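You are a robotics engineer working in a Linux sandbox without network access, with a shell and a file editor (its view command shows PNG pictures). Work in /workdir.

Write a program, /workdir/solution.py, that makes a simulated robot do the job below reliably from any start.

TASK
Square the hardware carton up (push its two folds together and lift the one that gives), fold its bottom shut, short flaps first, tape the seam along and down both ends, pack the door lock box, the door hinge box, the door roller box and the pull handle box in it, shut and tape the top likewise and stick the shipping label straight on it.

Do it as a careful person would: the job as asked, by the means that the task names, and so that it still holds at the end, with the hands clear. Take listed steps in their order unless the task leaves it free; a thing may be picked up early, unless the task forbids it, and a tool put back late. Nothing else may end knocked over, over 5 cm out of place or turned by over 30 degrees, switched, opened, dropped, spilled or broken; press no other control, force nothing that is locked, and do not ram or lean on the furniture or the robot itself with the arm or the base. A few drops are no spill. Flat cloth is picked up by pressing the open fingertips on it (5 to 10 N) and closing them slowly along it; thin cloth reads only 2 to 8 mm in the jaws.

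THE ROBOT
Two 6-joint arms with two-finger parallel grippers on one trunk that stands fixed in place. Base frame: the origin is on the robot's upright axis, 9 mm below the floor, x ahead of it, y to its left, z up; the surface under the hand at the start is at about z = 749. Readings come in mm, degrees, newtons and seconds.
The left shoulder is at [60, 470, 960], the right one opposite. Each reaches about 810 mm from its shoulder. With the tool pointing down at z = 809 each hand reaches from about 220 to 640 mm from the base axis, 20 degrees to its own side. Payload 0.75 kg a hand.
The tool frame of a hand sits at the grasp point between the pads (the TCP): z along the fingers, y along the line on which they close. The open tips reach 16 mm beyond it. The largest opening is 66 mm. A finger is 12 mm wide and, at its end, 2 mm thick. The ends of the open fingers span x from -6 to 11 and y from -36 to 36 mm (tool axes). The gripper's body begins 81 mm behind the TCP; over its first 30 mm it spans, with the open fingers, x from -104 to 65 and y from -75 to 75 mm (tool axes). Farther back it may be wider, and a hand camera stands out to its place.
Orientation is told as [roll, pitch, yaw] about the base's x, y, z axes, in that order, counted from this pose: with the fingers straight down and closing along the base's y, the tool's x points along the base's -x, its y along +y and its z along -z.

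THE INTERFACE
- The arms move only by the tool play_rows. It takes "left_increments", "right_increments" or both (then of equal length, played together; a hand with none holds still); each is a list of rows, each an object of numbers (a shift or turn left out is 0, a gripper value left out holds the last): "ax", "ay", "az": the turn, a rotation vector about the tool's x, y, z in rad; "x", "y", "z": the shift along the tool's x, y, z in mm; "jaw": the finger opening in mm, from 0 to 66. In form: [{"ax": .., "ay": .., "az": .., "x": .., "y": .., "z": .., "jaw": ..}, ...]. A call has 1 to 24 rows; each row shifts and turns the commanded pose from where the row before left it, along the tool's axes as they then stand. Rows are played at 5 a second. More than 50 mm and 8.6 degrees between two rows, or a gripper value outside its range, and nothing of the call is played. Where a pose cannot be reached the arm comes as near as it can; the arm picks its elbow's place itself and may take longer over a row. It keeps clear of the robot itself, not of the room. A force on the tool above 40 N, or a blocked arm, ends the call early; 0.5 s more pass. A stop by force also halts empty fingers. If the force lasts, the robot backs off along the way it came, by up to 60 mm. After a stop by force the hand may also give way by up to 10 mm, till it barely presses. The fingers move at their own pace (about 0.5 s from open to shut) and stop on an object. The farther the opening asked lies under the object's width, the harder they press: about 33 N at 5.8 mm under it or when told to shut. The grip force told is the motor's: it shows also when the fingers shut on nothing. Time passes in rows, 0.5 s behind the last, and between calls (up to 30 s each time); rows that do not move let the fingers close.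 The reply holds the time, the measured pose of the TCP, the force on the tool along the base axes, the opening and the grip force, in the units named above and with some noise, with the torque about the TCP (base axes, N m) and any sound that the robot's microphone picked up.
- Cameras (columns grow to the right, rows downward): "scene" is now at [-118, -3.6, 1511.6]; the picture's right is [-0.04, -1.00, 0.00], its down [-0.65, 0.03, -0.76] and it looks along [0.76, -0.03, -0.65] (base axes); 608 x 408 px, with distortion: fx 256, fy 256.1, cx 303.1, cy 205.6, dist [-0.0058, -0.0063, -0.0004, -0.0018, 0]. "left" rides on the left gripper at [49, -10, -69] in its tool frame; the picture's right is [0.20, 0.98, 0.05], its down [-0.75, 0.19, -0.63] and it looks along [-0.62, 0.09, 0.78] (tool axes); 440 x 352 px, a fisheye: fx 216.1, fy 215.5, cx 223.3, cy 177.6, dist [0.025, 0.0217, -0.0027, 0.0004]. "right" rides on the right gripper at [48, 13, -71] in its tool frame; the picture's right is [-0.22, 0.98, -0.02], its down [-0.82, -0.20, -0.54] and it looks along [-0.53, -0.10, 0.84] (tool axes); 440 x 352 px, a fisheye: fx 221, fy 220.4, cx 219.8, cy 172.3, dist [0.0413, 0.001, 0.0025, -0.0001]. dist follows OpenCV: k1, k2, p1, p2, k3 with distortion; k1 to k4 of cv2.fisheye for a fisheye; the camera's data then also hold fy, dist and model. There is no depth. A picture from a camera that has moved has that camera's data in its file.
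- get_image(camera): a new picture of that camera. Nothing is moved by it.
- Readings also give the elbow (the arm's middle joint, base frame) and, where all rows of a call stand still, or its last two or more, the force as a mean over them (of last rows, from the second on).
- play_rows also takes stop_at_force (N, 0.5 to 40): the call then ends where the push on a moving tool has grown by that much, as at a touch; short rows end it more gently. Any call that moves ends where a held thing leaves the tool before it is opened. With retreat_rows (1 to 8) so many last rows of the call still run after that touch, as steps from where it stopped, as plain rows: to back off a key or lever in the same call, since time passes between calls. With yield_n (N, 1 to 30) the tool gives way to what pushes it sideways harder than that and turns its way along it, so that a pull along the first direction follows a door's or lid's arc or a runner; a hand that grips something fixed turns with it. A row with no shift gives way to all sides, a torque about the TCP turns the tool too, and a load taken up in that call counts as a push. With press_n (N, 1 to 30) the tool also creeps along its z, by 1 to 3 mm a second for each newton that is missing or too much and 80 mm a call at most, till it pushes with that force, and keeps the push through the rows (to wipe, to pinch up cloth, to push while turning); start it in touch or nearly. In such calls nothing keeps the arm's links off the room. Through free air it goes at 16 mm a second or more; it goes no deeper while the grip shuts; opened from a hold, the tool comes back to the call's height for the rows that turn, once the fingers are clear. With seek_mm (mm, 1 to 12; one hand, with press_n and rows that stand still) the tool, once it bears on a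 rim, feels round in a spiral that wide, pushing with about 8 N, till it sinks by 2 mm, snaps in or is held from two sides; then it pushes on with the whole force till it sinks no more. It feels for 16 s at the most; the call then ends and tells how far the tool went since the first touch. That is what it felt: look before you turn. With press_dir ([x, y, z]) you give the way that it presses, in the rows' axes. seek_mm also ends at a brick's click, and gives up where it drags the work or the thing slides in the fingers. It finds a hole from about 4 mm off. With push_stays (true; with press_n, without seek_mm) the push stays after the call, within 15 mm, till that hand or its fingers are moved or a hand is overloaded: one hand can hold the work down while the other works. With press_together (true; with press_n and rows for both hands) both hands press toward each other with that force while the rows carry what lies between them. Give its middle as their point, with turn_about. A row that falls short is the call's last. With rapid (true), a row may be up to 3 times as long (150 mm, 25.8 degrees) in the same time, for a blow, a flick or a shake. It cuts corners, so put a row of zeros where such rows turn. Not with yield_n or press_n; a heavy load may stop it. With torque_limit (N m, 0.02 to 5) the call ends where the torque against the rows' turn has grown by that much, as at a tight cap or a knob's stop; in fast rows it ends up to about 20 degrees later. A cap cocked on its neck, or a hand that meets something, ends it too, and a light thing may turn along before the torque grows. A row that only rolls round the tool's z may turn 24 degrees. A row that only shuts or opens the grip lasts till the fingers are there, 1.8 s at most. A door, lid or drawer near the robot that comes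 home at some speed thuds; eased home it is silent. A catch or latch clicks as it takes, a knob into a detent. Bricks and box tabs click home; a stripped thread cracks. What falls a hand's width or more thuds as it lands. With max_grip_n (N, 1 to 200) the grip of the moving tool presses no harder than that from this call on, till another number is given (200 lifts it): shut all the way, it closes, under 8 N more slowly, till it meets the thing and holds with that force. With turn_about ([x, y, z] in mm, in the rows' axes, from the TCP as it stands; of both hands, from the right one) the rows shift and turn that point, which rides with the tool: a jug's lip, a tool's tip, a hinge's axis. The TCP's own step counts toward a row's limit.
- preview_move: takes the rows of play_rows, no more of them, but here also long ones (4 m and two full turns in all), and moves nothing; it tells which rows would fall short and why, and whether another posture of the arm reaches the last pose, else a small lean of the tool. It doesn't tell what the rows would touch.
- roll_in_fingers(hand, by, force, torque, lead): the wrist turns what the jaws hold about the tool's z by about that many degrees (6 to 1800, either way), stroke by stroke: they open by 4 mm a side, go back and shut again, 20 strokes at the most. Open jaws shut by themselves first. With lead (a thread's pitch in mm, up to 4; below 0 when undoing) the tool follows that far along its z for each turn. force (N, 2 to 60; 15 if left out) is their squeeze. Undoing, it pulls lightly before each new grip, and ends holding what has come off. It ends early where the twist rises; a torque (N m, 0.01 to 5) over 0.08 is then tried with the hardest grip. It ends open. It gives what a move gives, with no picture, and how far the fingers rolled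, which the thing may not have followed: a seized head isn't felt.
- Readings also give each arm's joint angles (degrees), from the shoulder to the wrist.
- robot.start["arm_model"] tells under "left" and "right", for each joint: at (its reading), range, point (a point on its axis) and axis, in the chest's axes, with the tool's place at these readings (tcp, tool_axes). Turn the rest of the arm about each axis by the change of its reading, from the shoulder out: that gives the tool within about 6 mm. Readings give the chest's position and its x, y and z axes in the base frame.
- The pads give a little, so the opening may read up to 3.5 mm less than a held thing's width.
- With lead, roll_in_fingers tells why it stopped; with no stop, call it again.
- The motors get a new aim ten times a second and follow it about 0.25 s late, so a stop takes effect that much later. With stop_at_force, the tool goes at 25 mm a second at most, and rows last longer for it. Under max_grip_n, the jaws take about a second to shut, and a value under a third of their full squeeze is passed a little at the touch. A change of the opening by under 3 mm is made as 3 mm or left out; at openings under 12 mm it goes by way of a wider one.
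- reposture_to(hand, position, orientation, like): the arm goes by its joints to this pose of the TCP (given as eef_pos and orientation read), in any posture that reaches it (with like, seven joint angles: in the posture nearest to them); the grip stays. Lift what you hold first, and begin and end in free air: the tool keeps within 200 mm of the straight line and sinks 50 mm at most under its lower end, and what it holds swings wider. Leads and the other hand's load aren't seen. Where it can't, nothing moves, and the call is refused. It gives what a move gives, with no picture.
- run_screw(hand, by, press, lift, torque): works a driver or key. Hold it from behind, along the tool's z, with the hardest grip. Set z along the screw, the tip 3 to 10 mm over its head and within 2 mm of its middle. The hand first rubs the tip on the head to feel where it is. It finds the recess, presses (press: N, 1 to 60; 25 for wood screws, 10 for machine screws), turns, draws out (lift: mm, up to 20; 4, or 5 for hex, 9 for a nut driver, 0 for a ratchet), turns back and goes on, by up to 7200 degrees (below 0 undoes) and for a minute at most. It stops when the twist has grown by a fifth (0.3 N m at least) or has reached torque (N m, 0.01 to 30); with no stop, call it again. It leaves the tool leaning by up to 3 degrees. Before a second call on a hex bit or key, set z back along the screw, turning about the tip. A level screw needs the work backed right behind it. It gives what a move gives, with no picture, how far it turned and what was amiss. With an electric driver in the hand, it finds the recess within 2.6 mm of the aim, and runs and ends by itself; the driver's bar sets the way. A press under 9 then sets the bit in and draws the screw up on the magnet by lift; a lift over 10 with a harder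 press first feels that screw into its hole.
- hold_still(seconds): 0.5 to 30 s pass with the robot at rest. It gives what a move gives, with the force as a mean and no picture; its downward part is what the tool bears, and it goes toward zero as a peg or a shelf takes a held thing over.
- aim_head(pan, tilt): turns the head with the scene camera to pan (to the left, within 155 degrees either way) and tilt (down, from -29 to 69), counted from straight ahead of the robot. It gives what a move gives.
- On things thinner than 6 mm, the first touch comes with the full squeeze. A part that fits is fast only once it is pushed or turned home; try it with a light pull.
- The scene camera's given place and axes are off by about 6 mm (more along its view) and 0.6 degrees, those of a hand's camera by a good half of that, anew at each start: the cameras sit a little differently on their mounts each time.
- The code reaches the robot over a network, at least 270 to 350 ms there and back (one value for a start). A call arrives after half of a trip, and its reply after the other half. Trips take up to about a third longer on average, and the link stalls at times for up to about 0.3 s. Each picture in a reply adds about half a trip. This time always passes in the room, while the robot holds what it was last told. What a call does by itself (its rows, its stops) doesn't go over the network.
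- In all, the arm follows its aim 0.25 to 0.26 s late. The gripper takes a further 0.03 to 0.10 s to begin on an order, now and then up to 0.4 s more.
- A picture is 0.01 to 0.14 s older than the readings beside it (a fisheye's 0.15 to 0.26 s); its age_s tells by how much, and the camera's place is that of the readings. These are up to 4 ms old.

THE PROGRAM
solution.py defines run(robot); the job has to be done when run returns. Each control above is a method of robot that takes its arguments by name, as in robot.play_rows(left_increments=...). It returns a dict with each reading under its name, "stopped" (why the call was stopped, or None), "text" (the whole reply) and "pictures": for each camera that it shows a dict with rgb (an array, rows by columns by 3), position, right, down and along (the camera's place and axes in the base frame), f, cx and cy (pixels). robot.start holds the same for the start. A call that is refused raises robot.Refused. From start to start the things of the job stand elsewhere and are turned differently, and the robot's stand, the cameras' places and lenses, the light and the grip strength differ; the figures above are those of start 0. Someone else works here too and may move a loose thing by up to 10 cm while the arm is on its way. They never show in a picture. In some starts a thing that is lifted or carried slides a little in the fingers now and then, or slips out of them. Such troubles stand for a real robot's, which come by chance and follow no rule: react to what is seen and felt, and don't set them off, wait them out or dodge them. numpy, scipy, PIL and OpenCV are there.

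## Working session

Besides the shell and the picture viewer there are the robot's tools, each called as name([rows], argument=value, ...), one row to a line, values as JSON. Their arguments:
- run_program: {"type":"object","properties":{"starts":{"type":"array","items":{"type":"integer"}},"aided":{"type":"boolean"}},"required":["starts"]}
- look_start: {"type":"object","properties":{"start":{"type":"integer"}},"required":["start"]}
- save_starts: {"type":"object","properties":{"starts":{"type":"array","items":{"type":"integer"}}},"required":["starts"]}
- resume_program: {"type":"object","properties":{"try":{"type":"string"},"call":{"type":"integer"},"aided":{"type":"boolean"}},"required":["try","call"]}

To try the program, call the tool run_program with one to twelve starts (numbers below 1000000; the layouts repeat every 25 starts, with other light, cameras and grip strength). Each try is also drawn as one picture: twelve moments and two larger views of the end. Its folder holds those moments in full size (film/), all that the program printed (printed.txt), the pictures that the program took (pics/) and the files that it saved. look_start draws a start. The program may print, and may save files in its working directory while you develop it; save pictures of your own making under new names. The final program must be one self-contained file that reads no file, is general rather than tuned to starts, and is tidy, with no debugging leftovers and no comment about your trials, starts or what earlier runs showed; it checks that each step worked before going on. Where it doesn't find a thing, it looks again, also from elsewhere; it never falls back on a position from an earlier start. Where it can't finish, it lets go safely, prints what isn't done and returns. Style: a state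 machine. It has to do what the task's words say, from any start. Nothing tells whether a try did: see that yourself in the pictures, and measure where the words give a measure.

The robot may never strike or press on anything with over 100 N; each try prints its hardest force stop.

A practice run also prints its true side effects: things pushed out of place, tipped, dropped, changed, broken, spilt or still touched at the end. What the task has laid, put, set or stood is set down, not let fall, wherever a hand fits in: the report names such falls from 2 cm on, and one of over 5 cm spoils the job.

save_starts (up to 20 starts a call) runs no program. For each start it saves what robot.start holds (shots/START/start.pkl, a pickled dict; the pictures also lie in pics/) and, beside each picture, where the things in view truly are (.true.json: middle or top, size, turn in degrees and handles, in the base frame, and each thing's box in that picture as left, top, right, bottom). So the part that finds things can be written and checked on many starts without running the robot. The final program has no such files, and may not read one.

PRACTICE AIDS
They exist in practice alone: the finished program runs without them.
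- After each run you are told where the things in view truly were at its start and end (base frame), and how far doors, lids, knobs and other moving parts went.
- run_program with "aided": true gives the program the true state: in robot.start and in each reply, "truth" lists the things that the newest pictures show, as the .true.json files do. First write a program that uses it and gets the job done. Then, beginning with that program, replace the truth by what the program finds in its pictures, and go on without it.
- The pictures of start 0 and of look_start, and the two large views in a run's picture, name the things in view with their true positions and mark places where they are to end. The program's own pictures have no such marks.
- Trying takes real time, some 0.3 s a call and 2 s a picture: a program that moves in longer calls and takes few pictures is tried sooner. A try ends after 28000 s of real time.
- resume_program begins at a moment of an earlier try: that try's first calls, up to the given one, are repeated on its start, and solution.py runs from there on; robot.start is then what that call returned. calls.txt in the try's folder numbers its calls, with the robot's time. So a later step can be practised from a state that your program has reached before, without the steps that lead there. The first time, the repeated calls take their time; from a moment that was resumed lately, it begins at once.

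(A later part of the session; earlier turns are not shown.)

```bash
cd /workdir && cat src/g_job.py
```

```text
# --------------------------------------------------------------------------------------------------------- job

CALIBRATION_POSTURES = (
    (0, -30, 120, -16, 60, 29), (-50, -14, 110, 3, 54, 14), (-58, 0, 120, 49, 48, -62), (-39, 19, 89, 2, 67, 71),
    (-25, 17, 85, 2, 58, 154), (-15, 27, 73, 0, 70, 65), (7, 18, 86, -41, 78, 97), (0, 0, 110, -4, 75, 22),
    (-29, 14, 74, 0, 87, -89), (-32, 4, 112, -20, 32, -118), (-35, 12, 110, -75, -35, -35), (-26, -7, 83, 0, 84, -36),
    (12, -25, 105, 0, 85, 12))
GRIP_DEPTH = 14                             # of the fingertips below the top of a box that is packed
BEST_PLACE = Spot(vec(360, -5, 0), -32)     # where both hands reach all round the carton most easily
MOST_VISITS, MOST_SETBACKS = 14, 4          # to one state, and in one state
# The state that follows a setback, where it is not the same state again.
AFTER_SETBACK = {"square": "inspect_carton", "stand_up": "inspect_carton", "fold_long_flaps": "fold_short_flaps",
                 "tape": "put_gun_back", "lay_label": "smooth_label"}
STEPS = ("square up the carton", "shut and tape the bottom", "pack the boxes", "shut and tape the top", "stick on the label")

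Grip = namedtuple("Grip", "name hand R depth")


class Job:
    """The state machine. Each state is a method that returns the next one, or raises a Setback."""

    def __init__(self, robot):
        self.body, self.scene = Body(robot), Scene()
        self.state = "calibrate"
        self.visits, self.setbacks = Counter(), Counter()
        self.steps_done, self.packed = 0, []
        self.work_place = self.gun_place = None
        self.flat_way = []                                      # the spots by which the flat carton gets to where it is squared
        self.work_room = None                                   # points that the work on the carton passes through
        self.box_grip = self.hold = self.label_grip = None      # how a box, the tape gun or the label is held
        self.overbend, self.strip_is_whole = 135, False

    def run(self):
        while self.state:
            self.step()
        print("Not done: " + "; ".join(STEPS[self.steps_done:]) if self.steps_done < len(STEPS) else "The job is done.")

    def step(self):
        state = self.state
        self.visits[state] += 1
        try:
            self.state = getattr(self, state)()
        except Setback as setback:
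            print(f"Setback in {state}: {setback}")
            self.setbacks[state] += 1
            self.withdraw([RIGHT] if state == "take_gun" else HANDS)
            self.state = AFTER_SETBACK.get(state, state)
        if self.visits[state] > MOST_VISITS or self.setbacks[state] > MOST_SETBACKS:
            self.state = None if state == "finish" else "finish"

    # ---- helpers

    def travel(self, *stages, carried=(), skip=()):
        """Takes the hands of the first stage to its beginning, in postures that suit all the stages."""
        self.body.travel(joined(stages), self.scene.obstacles(*skip), carried)

    def rest(self, *hands):
        self.travel({hand: [Aim(vec(340, 440 * SIDES[hand], 1000), TOOL_DOWN)] for hand in hands})

    def withdraw(self, hands):
        """Lets go of the carton and backs away into free air. A box or the gun stays in the hand."""
        body = self.body
        if self.hold and body.gap(RIGHT) < 15:
            body.arms[RIGHT].load = self.hold = None
        if self.box_grip and body.gap(self.box_grip.hand) < 15:
            body.arms[self.box_grip.hand].load = self.box_grip = None
        for hand in hands:
            arm, pose = body.arms[hand], body.pose(hand)
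            if arm.load or body.gap(hand) < 0.7:
                back = pose.shifted(30 * UP)
            else:
                pose = pose.but(jaw=min(OPEN, body.gap(hand) + 30))
                back = pose.shifted(-40 * pose.R[:, 2])
            for aim in (pose.but(rows=3), back, back.shifted(50 * UP - 30 * pose.R[:, 2]),
                        back.shifted(110 * UP + 60 * unit(arm.shoulder - pose.p))):
                with contextlib.suppress(Setback):
                    body.move({hand: [aim]}, 80)
            with contextlib.suppress(Setback):
                body.anchor(hand)

    def locate(self, find, point, hands=HANDS, pitch=40):
        """Looks at a point from the head and the given hands, and again from elsewhere, till `find` succeeds."""
        views = []
        for distance, steeper, aside in ((340, 0, 0), (380, 20, 15), (380, -5, -20)):
            self.travel({hand: [watching(point, heading_of(point - self.body.arms[hand].shoulder) + aside * SIDES[hand],
                                         distance, pitch + steeper)] for hand in hands})
            views += self.body.look(SCENE, *hands)
            with contextlib.suppress(Setback):
                return find(views)
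        return find(views)

    def locate_carton(self, hands=HANDS):
        return self.locate(self.scene.find_carton, self.scene.carton.p, hands)

    def placed_carton(self, leeway=30, skew=9):
        """Finds the carton, and brings it to the work place and into square if it is further off than that."""
        scene = self.scene
        for attempt in range(4):
            carton = self.locate_carton()
            goal = self.work_place.raised(carton.p[2] - scene.bench)
            if carton.apart(goal) < leeway + 4 * attempt and abs(scene.skew) < skew + attempt:
                return carton
            if scene.upright or max(scene.flaps[1::2]) > 30:
                paths = shifting(carton, goal, CARTON_WEIGHT + BOX_WEIGHT * len(self.packed))
            else:
                paths = truing(carton, scene.skew, goal)
            self.travel(paths)
            if not self.has_moved(scene.find_carton, carton):
                self.body.move(paths)
                scene.carton, scene.skew = goal, 0
        raise Setback("the carton does not stay square at its place")

    def has_moved(self, find, spot):
        """A last look before a touch: whether a thing is no longer where the move was planned for."""
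        return find(self.body.look(SCENE, *HANDS)).apart(spot) > 25

    def margin(self, paths, blocks, carried=()):
        """How far paths keep from the joints' limits (degrees) and from obstacles (mm), whichever is less."""
        least = math.inf
        for hand, aims in joined([paths]).items():
            least = min(least, clearance(swept(aims, carried), blocks))
            if least > -20:
                least = min(least, self.body.arms[hand].best_ease(aims))
        return least

    def easiest(self, hand, paths):
        return first_good(paths, lambda aims: self.margin({hand: aims}, self.scene.fixtures()), 8)

    # ---- getting ready

    def calibrate(self):
        body, views = self.body, []
        aside = 4 * self.setbacks["calibrate"]
        body.call("aim_head", pan=aside, tilt=45)
        for hand in HANDS:
            body.anchor(hand)
        for posture in CALIBRATION_POSTURES:
            body.swing({hand: body.between(hand, [vec(posture[0] + aside, *posture[1:]) * vec(side, 1, 1, side, 1, side)])
                        for hand, side in SIDES.items()}, dict.fromkeys(HANDS, 0))
            views += body.look(*HANDS)
        views += body.look(SCENE)
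        if calibrate(views, body.arms, body.mounts) < 800:
            raise Setback("the pictures do not fit together")
        self.scene = Scene()
        self.scene.survey(views)
        return "plan_work_place"

    def plan_work_place(self):
        scene, fixed = self.scene, [*self.scene.fixtures(), self.scene.gun_block()]

        def margin(place):
            return min(self.margin(paths, fixed, carried) for paths, carried in all_work(place))

        places = [Spot(BEST_PLACE.p + (x, y, scene.bench), BEST_PLACE.yaw + turn)
                  for x in (-16, -8, 0, 10, 20) for y in (-15, 0, 15, 30) for turn in (-3, 0, 4, 8)]
        place = self.work_place = first_good(sorted(places, key=BEST_PLACE.raised(scene.bench).apart), margin, 10)
        points = np.vstack([swept(aims, carried) for paths, carried in all_work(place) for aims in paths.values()])
        self.work_room = np.r_[points[points[:, 2] < scene.bench + 60], Block(place, 340, 300, 0).footprint()]
        return "plan_squaring"

    def flat_along(self, way):
        stops = [self.scene.flat, *way]
        return [flat_block(a.toward(b, t)) for a, b in zip(stops, stops[1:]) for t in np.linspace(0, 1, 2 + int(a.apart(b, 220) / 30))]

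    def needed_room(self, way):
        """Points on the bench that the carton and the hands pass over."""
        goal = way[-1]
        blocks = [*self.flat_along(way)[1:], Block(Spot(goal.at(10, 0, 0), goal.yaw), 490, 270, 0),
                  Block(Spot(goal.at(-52, -160, 0), goal.yaw), 90, 130, 0)]
        return np.vstack([self.work_room, *(block.footprint() for block in blocks)])

    def in_the_way(self, way):
        room = self.needed_room(way)
        return [name for name, box in self.scene.boxes.items() if clearance(room, [box]) < 6]

    def plan_squaring(self):
        scene, flat, fixed = self.scene, self.scene.flat, [self.scene.gun_block(), *self.scene.fixtures()]

        def effort(goal):
            return norm(goal.p - flat.p) / 2 + abs(wrap(goal.yaw - flat.yaw)) + abs(goal.p[1]) / 2 + 80 * len(self.in_the_way([goal]))

        def room(way):
            """The carton is to keep clear of each thing, or at least to come no nearer to it than it is."""
            gaps = np.array([[clearance(block.footprint(), [thing]) for thing in fixed[:-1]] for block in self.flat_along(way)])
            return min(gaps[-1].min() - 5, (gaps - np.minimum(gaps[0] - 2, 10)).min())

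        def way_to(goal):
            detours = [vec(x, y, 0) for y in (30, 60, 90) for x in (0, -25, 25)]
            return first_good([[goal], *([Spot(flat.p + d, flat.yaw), Spot(goal.p + d, goal.yaw), goal] for d in detours)], room, 0)

        def margin(goal):
            least = self.margin(joined(squaring(goal, 140)[:2]), fixed)
            return least - 100 if least < -5 else min(least, 8) + 3 * min(0, room(way_to(goal)))

        goals = [Spot(vec(x, y, scene.bench), yaw) for x in range(420, 515, 10) for y in range(-60, 130, 15)
                 for yaw in range(-134, -85, 6)]
        self.flat_way = way_to(first_good(sorted(goals, key=effort), margin, 8))
        return "make_room"

    def make_room(self):
        """Moves the boxes that are in the way, or that the left hand could not take for packing."""
        boxes = self.scene.boxes
        names = self.in_the_way(self.flat_way) + [name for name in boxes if not self.packing_grip(name)]
        if not names:
            return "slide_flat"
        name = max(names, key=lambda other: boxes[other].spot.p[1])
        if self.take_box(self.plan_grip(name, HANDS, (0, 8, 16, 24, 30, 36), boxes[name].height * 0.55)[0]):
            self.park_box()
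        return "make_room"

    # ---- boxes

    def plan_grip(self, name, hands, tilts, depth):
        """The grip for taking a box, as upright as reach and room allow, and its margin."""
        box, others = self.scene.boxes[name], self.scene.obstacles(name, "bench")
        grips = []
        for hand, tilt in itertools.product(hands, tilts):
            outward = heading_of(box.spot.p - self.body.arms[hand].shoulder)
            along = pointing(outward, 90 - tilt)[:, 2]
            for turn in (0, 180):
                across = level(outward + wrap(box.spot.yaw - outward, 180) + turn + 90)
                camera_side = unit(np.cross(across, along))
                grips.append(Grip(name, hand, np.c_[camera_side, np.cross(along, camera_side), along], depth))

        def margin(grip):
            return self.margin({grip.hand: [gripping(box, grip.R, depth, box.width + 8, back) for back in (70, 0)]}, others)

        grip = first_good(grips, margin, 3)
        return grip, margin(grip)

    def packing_grip(self, name):
        grip, margin = self.plan_grip(name, [LEFT], [0], GRIP_DEPTH)
        return grip if margin >= 0 else None

    def take_box(self, grip):
        """Lifts a box off the bench. Returns False if that has to be planned anew, since things lie otherwise."""
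        body, scene, (name, hand, R, depth) = self.body, self.scene, grip
        if self.box_grip:
            self.park_box()
            return False
        box = scene.boxes[name]
        jaw = min(OPEN, box.width + 16)
        self.travel({hand: [gripping(box, R, depth, OPEN, 70), gripping(box, R, depth, jaw)]})
        try:
            seen = scene.find_box(name, body.look(SCENE, hand), box.spot)
        except Setback:
            seen = self.locate(lambda views: scene.find_box(name, views), vec(430, 150, scene.bench), pitch=55)
        if seen.spot.apart(box.spot, 50) > 15:
            return False
        R = about_z(wrap(seen.spot.yaw - box.spot.yaw, 180)) @ R
        down = gripping(seen, R, depth, jaw, speed=60)
        body.move({hand: [gripping(seen, R, depth, jaw, 35), down, down.but(rows=2), down.but(jaw=0, rows=6)]}, max_grip_n=22)
        self.box_grip = Grip(name, hand, R, depth)
        body.arms[hand].load = Load(BOX_WEIGHT, TIP * UP, TIP * UP)
        body.move({hand: [down.shifted(25 * UP, jaw=0, speed=40), down.shifted(30 * UP - 40 * R[:, 2], jaw=0)]})
        self.check_box_grip()
        return True

    def check_box_grip(self):
        name, hand, *_ = self.box_grip
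        if abs(self.body.gap(hand) - self.scene.boxes[name].width) > 8:
            raise Setback(f"the {name} is not between the fingers")

    def park_box(self):
        """Sets the held box down where it is out of the way and easy for the left hand to take."""
        body, scene, (name, hand, R, depth) = self.body, self.scene, self.box_grip
        box, others = scene.boxes[name], scene.obstacles(name, "bench")
        room = self.work_room if scene.carton else self.needed_room(self.flat_way)
        # Between the pads the box keeps its tilt about the line on which they close, and no other.
        tilt = math.degrees(math.asin(R[2, 0]))

        def path(place):
            R = pointing(place.spot.yaw, 90 + tilt)
            down = gripping(place, R, depth + 1, 0, speed=40)
            return [gripping(place, R, depth - 70, 0), gripping(place, R, depth - 12, 0), down,
                    down.but(jaw=box.width + 8, rows=3), gripping(place, R, depth, box.width + 8, 70)]

        def cost(place):
            wide = place._replace(width=place.width + 30)
            gap = min(clearance(wide.footprint(), others), scene.inside_edge(place.spot.p) - 40)
            return norm(place.spot.p[:2] - (420, 350)) / 8 - min(gap, 40) + 300 * (gap < 10) + 100 * (clearance(room, [wide]) < 14)

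        places = sorted((box._replace(spot=Spot(vec(x, y, scene.bench), yaw)) for x in range(295, 580, 35)
                         for y in range(250, 566, 35) for yaw in (0, -45, -90, 45)), key=cost)
        if hand == RIGHT:
            places = [box._replace(spot=Spot(scene.flat.at(x, y, FLAT_HEIGHT), 55)) for x in (-120, -80, -40) for y in (-60, 0)]
< truncated lines 289-339 >
...        key=lambda stages: self.margin({LEFT: sum(stages, [])}, scene.fixtures()))
        self.rest(RIGHT)
        self.travel({LEFT: take + carry})
        if self.has_moved(scene.find_tube, tube):
            return "stand_up"
        body.move({LEFT: take}, max_grip_n=200)
        if body.gap(LEFT) < 0.7:
            raise Setback("the flap is not between the fingers")
        body.move({LEFT: carry})
        body.move({LEFT: leave})
        scene.carton = goal
        return "true_up"

    def inspect_carton(self):
        """After a mishap: sees whether the carton is flat, lies open or stands."""
        scene = self.scene
        views, results = self.locate(list, scene.tube.at(0, 0, WIDTH / 2)), []
        for state, find in (("slide_flat", Scene.find_flat), ("stand_up", Scene.find_tube), ("true_up", Scene.find_carton)):
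            for near in (scene.tube, self.work_place):
                guess = copy.copy(scene)
                guess.tube, guess.carton = (None if state == "slide_flat" else near), (near if state == "true_up" else None)
                with contextlib.suppress(Setback):
                    find(guess, views)
                    results.append((guess, state))
        if not results:
            raise Setback("the carton is not to be seen")
        self.scene, state = max(results, key=lambda result: result[0].agreement)
        return state

    def true_up(self):
        self.placed_carton(18, 5)
        self.steps_done = 1
        return "fold_short_flaps"

    # ---- shutting and taping

    def fold_short_flaps(self):
        body, scene, carton = self.body, self.scene, self.placed_carton()
        if max(scene.flaps[1::2]) > 30:
            return "fold_long_flaps"
        hand = RIGHT if scene.flaps[2] < 45 else LEFT
        self.travel(*shutting_short_flap(carton, hand))
        if self.has_moved(scene.find_carton, carton):
            return "fold_short_flaps"
        fold, ease = shutting_short_flap(scene.carton, hand)
        body.move(fold, 50)
        body.wait(8 if hand == RIGHT else 1)
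        body.move(ease, 80)
        scene.flaps[1 - SIDES[hand]] = 85
        return "fold_short_flaps" if hand == RIGHT else "fold_long_flaps"

    def begin_long_flap(self, hand):
        """Folds a long flap half way. Returns the carton, and the path that shuts the flap."""
        carton = self.locate_carton([hand])
        number = 2 + SIDES[hand]
        angle = self.scene.flaps[number]
        if angle < -10:
            path = {hand: raising_long_flap(carton, hand)}
            self.travel(path)
            self.body.move(path, 50)
        begin, rest = shutting_long_flap(carton, hand, angle)
        self.travel({hand: begin + rest})
        self.body.move({hand: begin}, 40)
        self.scene.flaps[number] = 90
        return carton, rest

    def fold_long_flaps(self):
        """The right hand holds its flap down till the left one lies across both."""
        body = self.body
        first, rest = self.begin_long_flap(RIGHT)
        off_short_flap = body.aim(LEFT).shifted(120 * UP - 70 * first.x, speed=120) if body.tip(LEFT)[2] < first.p[2] + 80 else None
        body.move({LEFT: [off_short_flap], RIGHT: [rest[0] if off_short_flap is None else None, *rest]}, 40)
        body.move({RIGHT: [over_long_flap(first, RIGHT, 75), over_long_flap(first, RIGHT, 55),
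                           over_long_flap(first, RIGHT, 48, up=12), on_top(first, RIGHT, 25, -30, up=60),
                           on_top(first, RIGHT, 25, -27, 5), on_top(first, RIGHT, 25, -27, 12, rows=3)]}, 60)
        carton, rest = self.begin_long_flap(LEFT)
        body.move({LEFT: rest}, 40)
        body.move({LEFT: [over_long_flap(carton, LEFT, 90, 14)],
                   RIGHT: [*rocking_off(body.aim(RIGHT), 55), on_top(first, RIGHT, 45, -80, up=70, speed=150)]}, 40)
        self.locate_carton([RIGHT])
        if body.tip(LEFT)[2] - carton.p[2] > SHUT_END + 12:
            raise Setback("the flaps are not shut")
        self.scene.flaps = [90] * 4
        return "take_gun"

    def gun_path(self, gun):
        grip = Spot(gun.world(GUN_GRIP), gun.yaw)
        paths = (raising_gun(Spot(grip.turned(turn).world(-GUN_GRIP), gun.yaw + turn), steepness)
                 for turn in (0, 5, -5, 10, -10) for steepness in (50, SWIVEL))
        return first_good(paths, lambda aims: self.margin({RIGHT: [*aims, aims[-1].shifted(40 * UP)]}, self.scene.fixtures()), 2)

    def take_gun(self):
        body, scene, gun = self.body, self.scene, self.scene.gun
        if self.hold:
            return "tape"
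        path = self.gun_path(gun)
        self.travel({RIGHT: [path[0].shifted(100 * UP, jaw=OPEN), *path]})
        try:
            scene.find_gun(body.look(SCENE, RIGHT), gun)
        except Setback:
            self.locate(scene.find_gun, vec(430, -300, scene.bench), [RIGHT], pitch=55)
        if scene.gun.apart(gun) > 20:
            return "take_gun"
        self.gun_place = self.gun_place or scene.gun
        grip, *rise = self.gun_path(scene.gun)
        self.travel({RIGHT: [grip.shifted(80 * UP, jaw=50), grip, *rise]})
        body.move({RIGHT: [grip.shifted(40 * UP, jaw=50), grip.but(jaw=50, speed=60), grip.but(rows=7)]}, max_grip_n=10)
        if not 17 < body.gap(RIGHT) < 28:
            body.move({RIGHT: [grip.but(jaw=OPEN, rows=3)]})
            raise Setback("the tape gun's handle is not between the fingers")
        body.move({RIGHT: rise}, 70)
        body.move({RIGHT: [rise[-1].but(rows=3)]}, max_grip_n=200)
        self.hold = GUN_HOLD
        body.arms[RIGHT].load = Load(GUN_WEIGHT, self.hold.p + self.hold.R @ GUN_MASS_CENTRE, self.hold.p)
        body.move({RIGHT: [rise[-1].shifted(40 * UP)]}, 70)
        return "tape"

    def pays_out(self, paths):
        """Makes a move with the gun, and tells whether tape was heard to come off the roll."""
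        before = self.body.sounds["rip"]
        self.body.move(paths, 30)
        return self.body.sounds["rip"] > before

    def tape(self):
        """The left hand holds the flaps shut till the tape does, and then steadies the carton."""
        body, scene, carton, pressing = self.body, self.scene, self.scene.carton, self.body.aim(LEFT)
        self.strip_is_whole = False
        self.travel({RIGHT: Taping(carton, self.hold).whole()}, carried=self.hold.outline(), skip=["gun"])
        self.hold = scene.find_hold(body.look(SCENE, RIGHT), body.pose(RIGHT), self.hold)
        legs, snaps = Taping(carton, self.hold), body.sounds["snap"]
        body.move({RIGHT: legs.approach()})
        for force in (4, 5, 6):
            if self.pays_out({RIGHT: legs.stick(force), LEFT: [None, pressing.but(force=2.5 * carton.x - 14 * UP)]}):
                break
        body.move({RIGHT: legs.climb(force)}, 30)
        body.move({RIGHT: legs.begin_top(), LEFT: [None, pressing.but(force=-14 * UP)]}, 30)
        body.move({LEFT: [*rocking_off(pressing, 70), on_top(carton, LEFT, 0, -55, up=20), on_top(carton, LEFT, 0, -55, 12, rows=4)]}, 60)
        body.move({RIGHT: legs.cross_top(), LEFT: [None, on_top(carton, LEFT, 0, -55, 14, push=2)]}, 30)
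        for away in (4, 9, 15):
            body.move({RIGHT: legs.clear_edge(away)}, 30)
            if body.above_aim(RIGHT) < 6:
                break
        for force in (3.5, 4.5, 6):
            body.move({RIGHT: legs.descend(force)[:1]}, 30)
            if self.pays_out({RIGHT: legs.descend(force)[1:]}):
                break
        self.strip_is_whole = body.sounds["snap"] == snaps
        body.move({RIGHT: legs.cut()}, 70)
        body.move({LEFT: [*rocking_off(body.aim(LEFT), 25), on_top(carton, LEFT, 0, -70, up=60)]}, 80)
        return "put_gun_back"

    def put_gun_back(self):
        body, scene = self.body, self.scene
        if self.hold:
            top, *sink = self.gun_path(self.gun_place)[::-1]
            self.travel({RIGHT: [top.shifted(40 * UP), top, *sink]}, carried=self.hold.outline(), skip=["gun"])
            body.move({RIGHT: [top.shifted(15 * UP), top.but(speed=30)]})
            body.arms[RIGHT].load = self.hold = None
            body.move({RIGHT: [top.but(rows=3), *sink]}, 70, max_grip_n=10)
            body.move({RIGHT: [sink[-1].but(jaw=50, rows=4), sink[-1].shifted(100 * UP, jaw=OPEN)]}, max_grip_n=200)
            scene.find_gun(body.look(SCENE, RIGHT), self.gun_place)
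        return "check_tape"

    def check_tape(self):
        scene, carton = self.scene, self.scene.carton
        self.travel({hand: self.easiest(hand, ([watching(carton.at(-100 * SIDES[hand], 0, 30), carton.yaw + heading, 260, pitch)]
                                               for pitch in (32, 42) for heading in headings))
                     for hand, headings in ((LEFT, (-20, -35)), (RIGHT, (130, 122)))})
        views = self.body.look(SCENE, *HANDS)
        scene.find_carton(views)
        if min(scene.tape_cover(views)) < 0.6 or not self.strip_is_whole:
            print("No one strip covers the seam and both ends; taping again.")
            self.setbacks["check_tape"] += 2
            return "fold_long_flaps"
        self.steps_done += 1
        return "take_label" if self.packed else "turn_over"

    # ---- packing

    def turn_over(self):
        body, scene = self.body, self.scene
        carton, goal = self.placed_carton(45), self.work_place.raised(SHUT_END)
        take, turn, leave = turning_over(carton, goal)
        self.travel(take, turn, leave)
        if self.has_moved(scene.find_carton, carton):
            return "turn_over"
        body.move(take)
        body.move(turn, 70)
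        scene.carton, scene.upright, scene.flaps = goal, True, [0] * 4
        body.move(leave, 60)
        return "spread_flaps"

    def spread_flaps(self):
        """The hand is as wide as the carton, so the long flaps are bent outward."""
        scene, carton = self.scene, self.placed_carton()
        if max(scene.flaps[1::2]) < -17:
            self.travel({RIGHT: [watching(carton.p, 85, 440, 35)]})
            return "pack"
        bend, leave = spreading(carton)
        self.travel(bend, leave)
        if not self.has_moved(scene.find_carton, carton):
            self.body.move(bend, 50)
            self.body.wait(4)
            self.body.move(leave, 60)
            scene.flaps[1::2] = -25, -25
        return "spread_flaps"

    def pack(self):
        body, scene = self.body, self.scene
        if len(self.packed) == len(STACKS):
            self.steps_done += 1
            return "fold_short_flaps"
        name = next(name for name in STACKS if name not in self.packed)
        grip = self.packing_grip(name)
        if not grip:
            if self.take_box(self.plan_grip(name, [LEFT], (8, 16, 24, 30, 36), scene.boxes[name].height * 0.55)[0]):
                self.park_box()
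        elif self.take_box(grip):
            box, (lateral, below) = scene.boxes[name], STACKS[name]
            base = scene.boxes[below].height if below else 0
            self.travel({LEFT: lowering(scene.carton, box, lateral, base, GRIP_DEPTH)}, carried=held_corners(box, GRIP_DEPTH), skip=[name])
            *path, down = lowering(scene.find_carton(body.look(SCENE, RIGHT)), box, lateral, base, GRIP_DEPTH)
            body.move({LEFT: path}, 90)
            body.arms[LEFT].load = None
            body.move({LEFT: [down.but(rows=4)]})
            self.check_box_grip()
            if body.above_aim(LEFT) > 15:
                raise Setback(f"the {name} does not go down into the carton")
            self.packed.append(name)
            self.box_grip, jaw = None, min(OPEN, body.gap(LEFT) + 9)
            scene.boxes[name] = box._replace(spot=scene.on_bench(scene.carton, STACK_X, lateral))
            body.move({LEFT: [down.but(jaw=jaw, rows=4), down.shifted(-30 * down.R[:, 2], jaw=jaw, speed=50),
                              *(aim.but(jaw=jaw) for aim in path[1::-1])]})
        return "pack"

    # ---- the label

    def take_label(self):
        body, scene = self.body, self.scene
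        place, label = label_place(self.placed_carton()), scene.label
        blocks = [block for block in scene.obstacles("carton", *self.packed) if block.distance(label.p[None]) > 5]
        grips = [LabelGrip(slant, tilt, roll) for tilt in (22, 30, 38, 46) for slant in (35, 50, 20, 65) for roll in (90, -90)]
        grip = self.label_grip = first_good(grips, lambda grip: min(
            self.margin({RIGHT: path}, blocks) for path in (grip.taking(label), grip.laying(place) + grip.leaving(place))), 8)
        self.travel({RIGHT: grip.taking(label)})
        if scene.find_label(body.look(SCENE, RIGHT)).apart(label) > 15:
            return "take_label"
        body.move({RIGHT: grip.taking(label)})
        return "aim_label"

    def aim_label(self):
        """Sees how the label sits between the fingers, and takes it over its place."""
        body, scene, grip = self.body, self.scene, self.label_grip
        for hand, aims in grip.showing(scene.carton.at(0, 0, SHUT_END + 100)).items():
            self.travel({hand: aims}, carried=grip.outline() if hand == RIGHT else ())
        views = body.look(SCENE, *HANDS)
        if scene.shows_label(views[:1], scene.label):
            print("The label has stayed on the feeder.")
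            return "take_label"
        grip = self.label_grip = scene.find_held_label(views[:2], body.pose(RIGHT), grip)
        place = label_place(scene.find_carton(views))
        self.travel({LEFT: [on_top(scene.carton, LEFT, 0, -90, up=90), *tacking(place)]})
        self.travel({RIGHT: grip.laying(place) + grip.leaving(place)}, carried=grip.outline(12))
        return "lay_label"

    def lay_label(self):
        """The far end goes down first, and the left hand tacks it before the right one lets go."""
        body, grip, place = self.body, self.label_grip, label_place(self.scene.carton)
        body.move({RIGHT: grip.laying(place)}, 30)
        body.move({LEFT: tacking(place)}, 60)
        for aim in grip.leaving(place):
            body.move({RIGHT: [aim]})
        body.move({LEFT: tacking(place)[1::-1]}, 60)
        return "smooth_label"

    def smooth_label(self):
        body, scene = self.body, self.scene

        def find(views):
            return scene.find_stuck_label(views, label_place(scene.find_carton(views)))

        paths = smoothing(scene.carton, self.locate(find, scene.carton.p, pitch=55))
        self.travel(paths)
        body.move(paths, 50)
        body.move({hand: [*rocking_off(body.aim(hand), 40), body.aim(hand).shifted(60 * UP)] for hand in HANDS}, 60)
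        askew = abs(wrap(self.locate(find, scene.carton.p, pitch=55).yaw - scene.carton.yaw, 180))
        print(f"The label is {askew:.1f} degrees off the seam's line.")
        self.steps_done += askew < 6
        return "finish"

    def finish(self):
        if self.box_grip:
            self.park_box()
        self.put_gun_back()
        self.rest(*HANDS)


def run(robot):
    Job(robot).run()
```

```bash
cd /workdir && sed -n 286,342p src/g_job.py; cat src/e_body.py
```

```text
                         for y in range(250, 566, 35) for yaw in (0, -45, -90, 45)), key=cost)
        if hand == RIGHT:
            places = [box._replace(spot=Spot(scene.flat.at(x, y, FLAT_HEIGHT), 55)) for x in (-120, -80, -40) for y in (-60, 0)]
        place = first_good(places, lambda place: self.margin({hand: path(place)}, others), 3)
        aims = path(place)
        self.travel({hand: aims}, carried=held_corners(box, depth), skip=[name])
        body.move({hand: aims[:2]})
        body.arms[hand].load = self.box_grip = None
        scene.boxes[name] = place
        body.move({hand: aims[2:]})
        scene.find_box(name, body.look(SCENE, hand), place.spot)

    # ---- squaring up

    def slide_flat(self):
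        scene, way, before = self.scene, self.flat_way, self.scene.flat
        flat = self.locate(scene.find_flat, before.p, pitch=55)
        if flat.apart(before) > 30:
            return "plan_squaring"
        while norm(way[0].p - flat.p) < 12 and abs(wrap(way[0].yaw - flat.yaw)) < 4:
            if len(way) == 1:
                return "square"
            way.pop(0)
        stop = flat.toward(way[0], 35 / max(35, abs(wrap(way[0].yaw - flat.yaw))))
        paths = {hand: self.easiest(hand, (sliding(flat, stop, pitch)[hand] for pitch in (58, 68, 78, 48))) for hand in HANDS}
        self.travel(paths)
        if self.has_moved(scene.find_flat, flat):
            return "plan_squaring"
        self.body.move(paths)
        scene.flat = stop
        return "slide_flat"

    def square(self):
        body, scene, flat = self.body, self.scene, self.scene.flat
        take, bend, leave = squaring(flat, self.overbend)
        self.travel(take, bend, leave)
        if not scene.tube and self.has_moved(scene.find_flat, flat):
            return "plan_squaring"
        scene.flat, scene.tube = flat, scene.on_bench(flat, -WIDTH / 2)
        body.move(take, 80)
        body.move(bend)
        body.wait(8)
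        body.move(leave)
        return "stand_up"

    def stand_up(self):
        body, scene = self.body, self.scene
        tube, goal = self.locate(scene.find_tube, scene.tube.at(0, 0, WIDTH / 2)), self.work_place.raised(OPEN_END)
        if scene.skew < -20:
            self.overbend = min(150, self.overbend + 8)
            scene.flat = scene.on_bench(tube, WIDTH / 2 * (1 + sin(scene.skew)))
            return "square"
        take, carry, leave = max((standing_up(tube, scene.skew, goal, slant, swing) for slant in (10, 20, 32) for swing in (-20, 0, 20)),
                                 key=lambda stages: self.margin({LEFT: sum(stages, [])}, scene.fixtures()))
        self.rest(RIGHT)
        self.travel({LEFT: take + carry})
        if self.has_moved(scene.find_tube, tube):

# ------------------------------------------------------------------------------------------------------ motion

class Body:
    """The robot's arms and cameras, in true coordinates."""

    def __init__(self, robot):
        self.robot = robot
        self.readings = dict(robot.start)
        self.sounds = Counter()
        self.arms = {hand: Arm(hand) for hand in HANDS}
        self.mounts = {camera: np.zeros(6) for camera in (*HANDS, SCENE)}
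        for hand in HANDS:
            self.restart(hand)

    def call(self, control, **arguments):
        try:
            reply = getattr(self.robot, control)(**arguments)
        except self.robot.Refused as refusal:
            raise Setback(f"{control} was refused: {refusal}") from refusal
        self.readings.update(reply)
        self.sounds.update(word for line in reply["text"].splitlines() if line.startswith("heard") for word in re.findall(r"\w+", line))
        return reply

    def joints(self, hand):
        arm = self.arms[hand]
        coarse = np.delete(self.readings[f"{hand}_joint angles"], 2) * arm.signs
        R = Rotation.from_euler("xyz", self.readings[f"{hand}_orientation"], degrees=True).as_matrix() @ TOOL_DOWN
        fine = arm.nearest(arm.inverse(vec(*self.readings[f"{hand}_eef_pos"]), R), coarse)
        return coarse if fine is None else fine

    def restart(self, hand):
        """After a stop the robot commands the pose that it measures."""
        self.arms[hand].start_at(self.joints(hand))

    def anchor(self, hand):
        """Rows are relative. In free air, this makes the robot's command equal to the one reckoned here."""
        arm = self.arms[hand]
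        orientation = Rotation.from_matrix(arm.sent[1] @ TOOL_DOWN).as_euler("xyz", degrees=True)
        self.call("reposture_to", hand=hand, position=arm.sent[0].tolist(), orientation=orientation.tolist(),
                  like=np.insert(arm.q * arm.signs, 2, 0).tolist())

    def pose(self, hand):
        return self.arms[hand].pose(self.joints(hand))

    def aim(self, hand):
        return self.arms[hand].pose(self.arms[hand].q)

    def tip(self, hand):
        pose = self.pose(hand)
        return pose.p + TIP * pose.R[:, 2]

    def above_aim(self, hand):
        return self.pose(hand).p[2] - self.aim(hand).p[2]

    def gap(self, hand):
        return self.readings[f"{hand}_finger_gap"]

    def wait(self, seconds):
        self.call("hold_still", seconds=seconds)

    def look(self, *cameras):
        views = []
        for camera in cameras:
            picture = self.call("get_image", camera=camera)["pictures"][camera]
            views.append(View(camera, picture, {hand: (arm, self.joints(hand), self.gap(hand)) for hand, arm in self.arms.items()}))
            views[-1].place(self.mounts[camera])
        return views

    def play(self, tracks, **options):
        """Plays one list of (joints, wrench, opening) a hand, a row each."""
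        count = max(map(len, tracks.values()))
        tracks = {hand: track + track[-1:] * (count - len(track)) for hand, track in tracks.items()}
        for first in range(0, count, 24):
            rows = {f"{hand}_increments": [self.arms[hand].row_to(*step) for step in track[first:first + 24]]
                    for hand, track in tracks.items()}
            reply = self.call("play_rows", **rows, **options)
            stopped = reply["stopped"] or " ".join(line for line in reply["text"].splitlines() if "out of reach" in line)
            if stopped:
                for hand in tracks:
                    self.restart(hand)
                raise Setback(stopped)

    def move(self, paths, speed=120, **options):
        """Takes each hand through its aims along straight lines, in step with the other. None waits a step."""
        tracks = {hand: [(self.arms[hand].q, self.arms[hand].wrench, None)] for hand in paths}
        for aims in itertools.zip_longest(*paths.values()):
            legs = {hand: self.arms[hand].within_reach(aim) for hand, aim in zip(paths, aims) if aim}
            count = max(self.arms[hand].rows_needed(tracks[hand][-1][0], aim, speed) for hand, aim in legs.items())
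            for hand, track in tracks.items():
                if hand not in legs:
                    track += track[-1:] * count
                    continue
                (q, wrench, _), aim = track[-1], legs[hand]
                goal = np.zeros(6) if aim.force is None else np.r_[aim.force, 0, 0, 0][:6]
                track += zip(self.arms[hand].line(q, aim, count), np.linspace(wrench, goal, count + 1)[1:], [aim.jaw] * count)
        self.play({hand: track[1:] for hand, track in tracks.items()}, **options)

    def between(self, hand, postures):
        """Postures a row apart that lead, joint by joint, from the present one through these."""
        arm, way = self.arms[hand], []
        for a, b in zip([arm.q, *postures], postures):
            poses = [arm.forward(q) for q in np.linspace(a, b, 7)]
            pace = max(max(norm(u[0] - v[0]) / 40, norm(to_rotvec(u[1].T @ v[1])) / 7.6) for u, v in zip(poses, poses[1:]))
            way += list(np.linspace(a, b, math.ceil(max(6 * pace, abs(b - a).max() / 12, 0.5)) + 1)[1:])
        return way

    def swing(self, ways, jaws):
        """Takes the arms through these postures. Where a wrist is straight, rows fail, so there the arm goes by its joints."""
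        while ways:
            legs = {hand: list(itertools.takewhile(self.arms[hand].bent_alike, way)) for hand, way in ways.items()}
            self.play({hand: [(q, np.zeros(6), jaws[hand]) for q in leg or [self.arms[hand].q]] for hand, leg in legs.items()})
            ways = {hand: way[len(legs[hand]):] for hand, way in ways.items() if len(way) > len(legs[hand])}
            for hand, way in ways.items():
                while len(way) > 1 and abs(way[0][4]) <= STRAIGHT:
                    way.pop(0)
                self.arms[hand].start_at(way.pop(0))
                self.anchor(hand)
            ways = {hand: way for hand, way in ways.items() if way}

    def route(self, hand, aims, blocks, carried):
        """A clear way to the first aim, ending in the posture that suits the aims after it."""
        arm, other = self.arms[hand], self.arms[OTHER[hand]]
        goal = max(arm.postures(aims[0]), default=None, key=lambda q: min(arm.ease(aims, q), 9) - abs(q - arm.q).max() / 45)
        if goal is None or arm.ease(aims, goal) < -12:
            raise Setback(f"the {hand} hand cannot work at {np.round(aims[0].p)}")
        other_hand = hand_points(other.pose(other.q), other.jaw)

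        def room(q):
            pose = arm.pose(q)
            points = np.vstack([hand_points(pose, max(arm.jaw, aims[0].jaw or 0)), *(pose.p + pose.R @ c for c in carried)])
            return min(clearance(points, blocks), cdist(points, other_hand).min() - 20)

        def raised(q, lift, back):
            pose = arm.pose(q)
            return arm.nearest(arm.postures(pose.shifted(lift * UP - back * level(q[0]))), q)

        needed = min(20, room(arm.q) - 3, room(goal) - 3)
        best_room, best_way = -math.inf, None
        for lift, back in ((0, 0), (50, 10), (100, 30), (60, 100), (170, 60), (150, 150), (250, 120)):
            stops = [raised(q, lift + max(0, arm.pose(r).p[2] - arm.pose(q).p[2]) / 2, back) if lift else None
                     for q, r in ((arm.q, goal), (goal, arm.q))]
            way = self.between(hand, [np.clip(q, JOINT_LOW, JOINT_HIGH) for q in stops if q is not None] + [goal])
            least = min(map(room, way))
            if least > best_room:
                best_room, best_way = least, way
            if least >= needed:
                break
        if best_room < min(0, needed - 10):
            raise Setback(f"the {hand} hand has no clear way to {np.round(aims[0].p)}")
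        return best_way

    def travel(self, paths, blocks, carried=()):
        """Takes each hand through free air to the beginning of its path. `carried` are points in the tool frame."""
        paths = {hand: [self.arms[hand].within_reach(aim) for aim in aims] for hand, aims in paths.items()}
        self.swing({hand: self.route(hand, aims, blocks, carried) for hand, aims in paths.items()},
                   {hand: aims[0].jaw for hand, aims in paths.items()})
```

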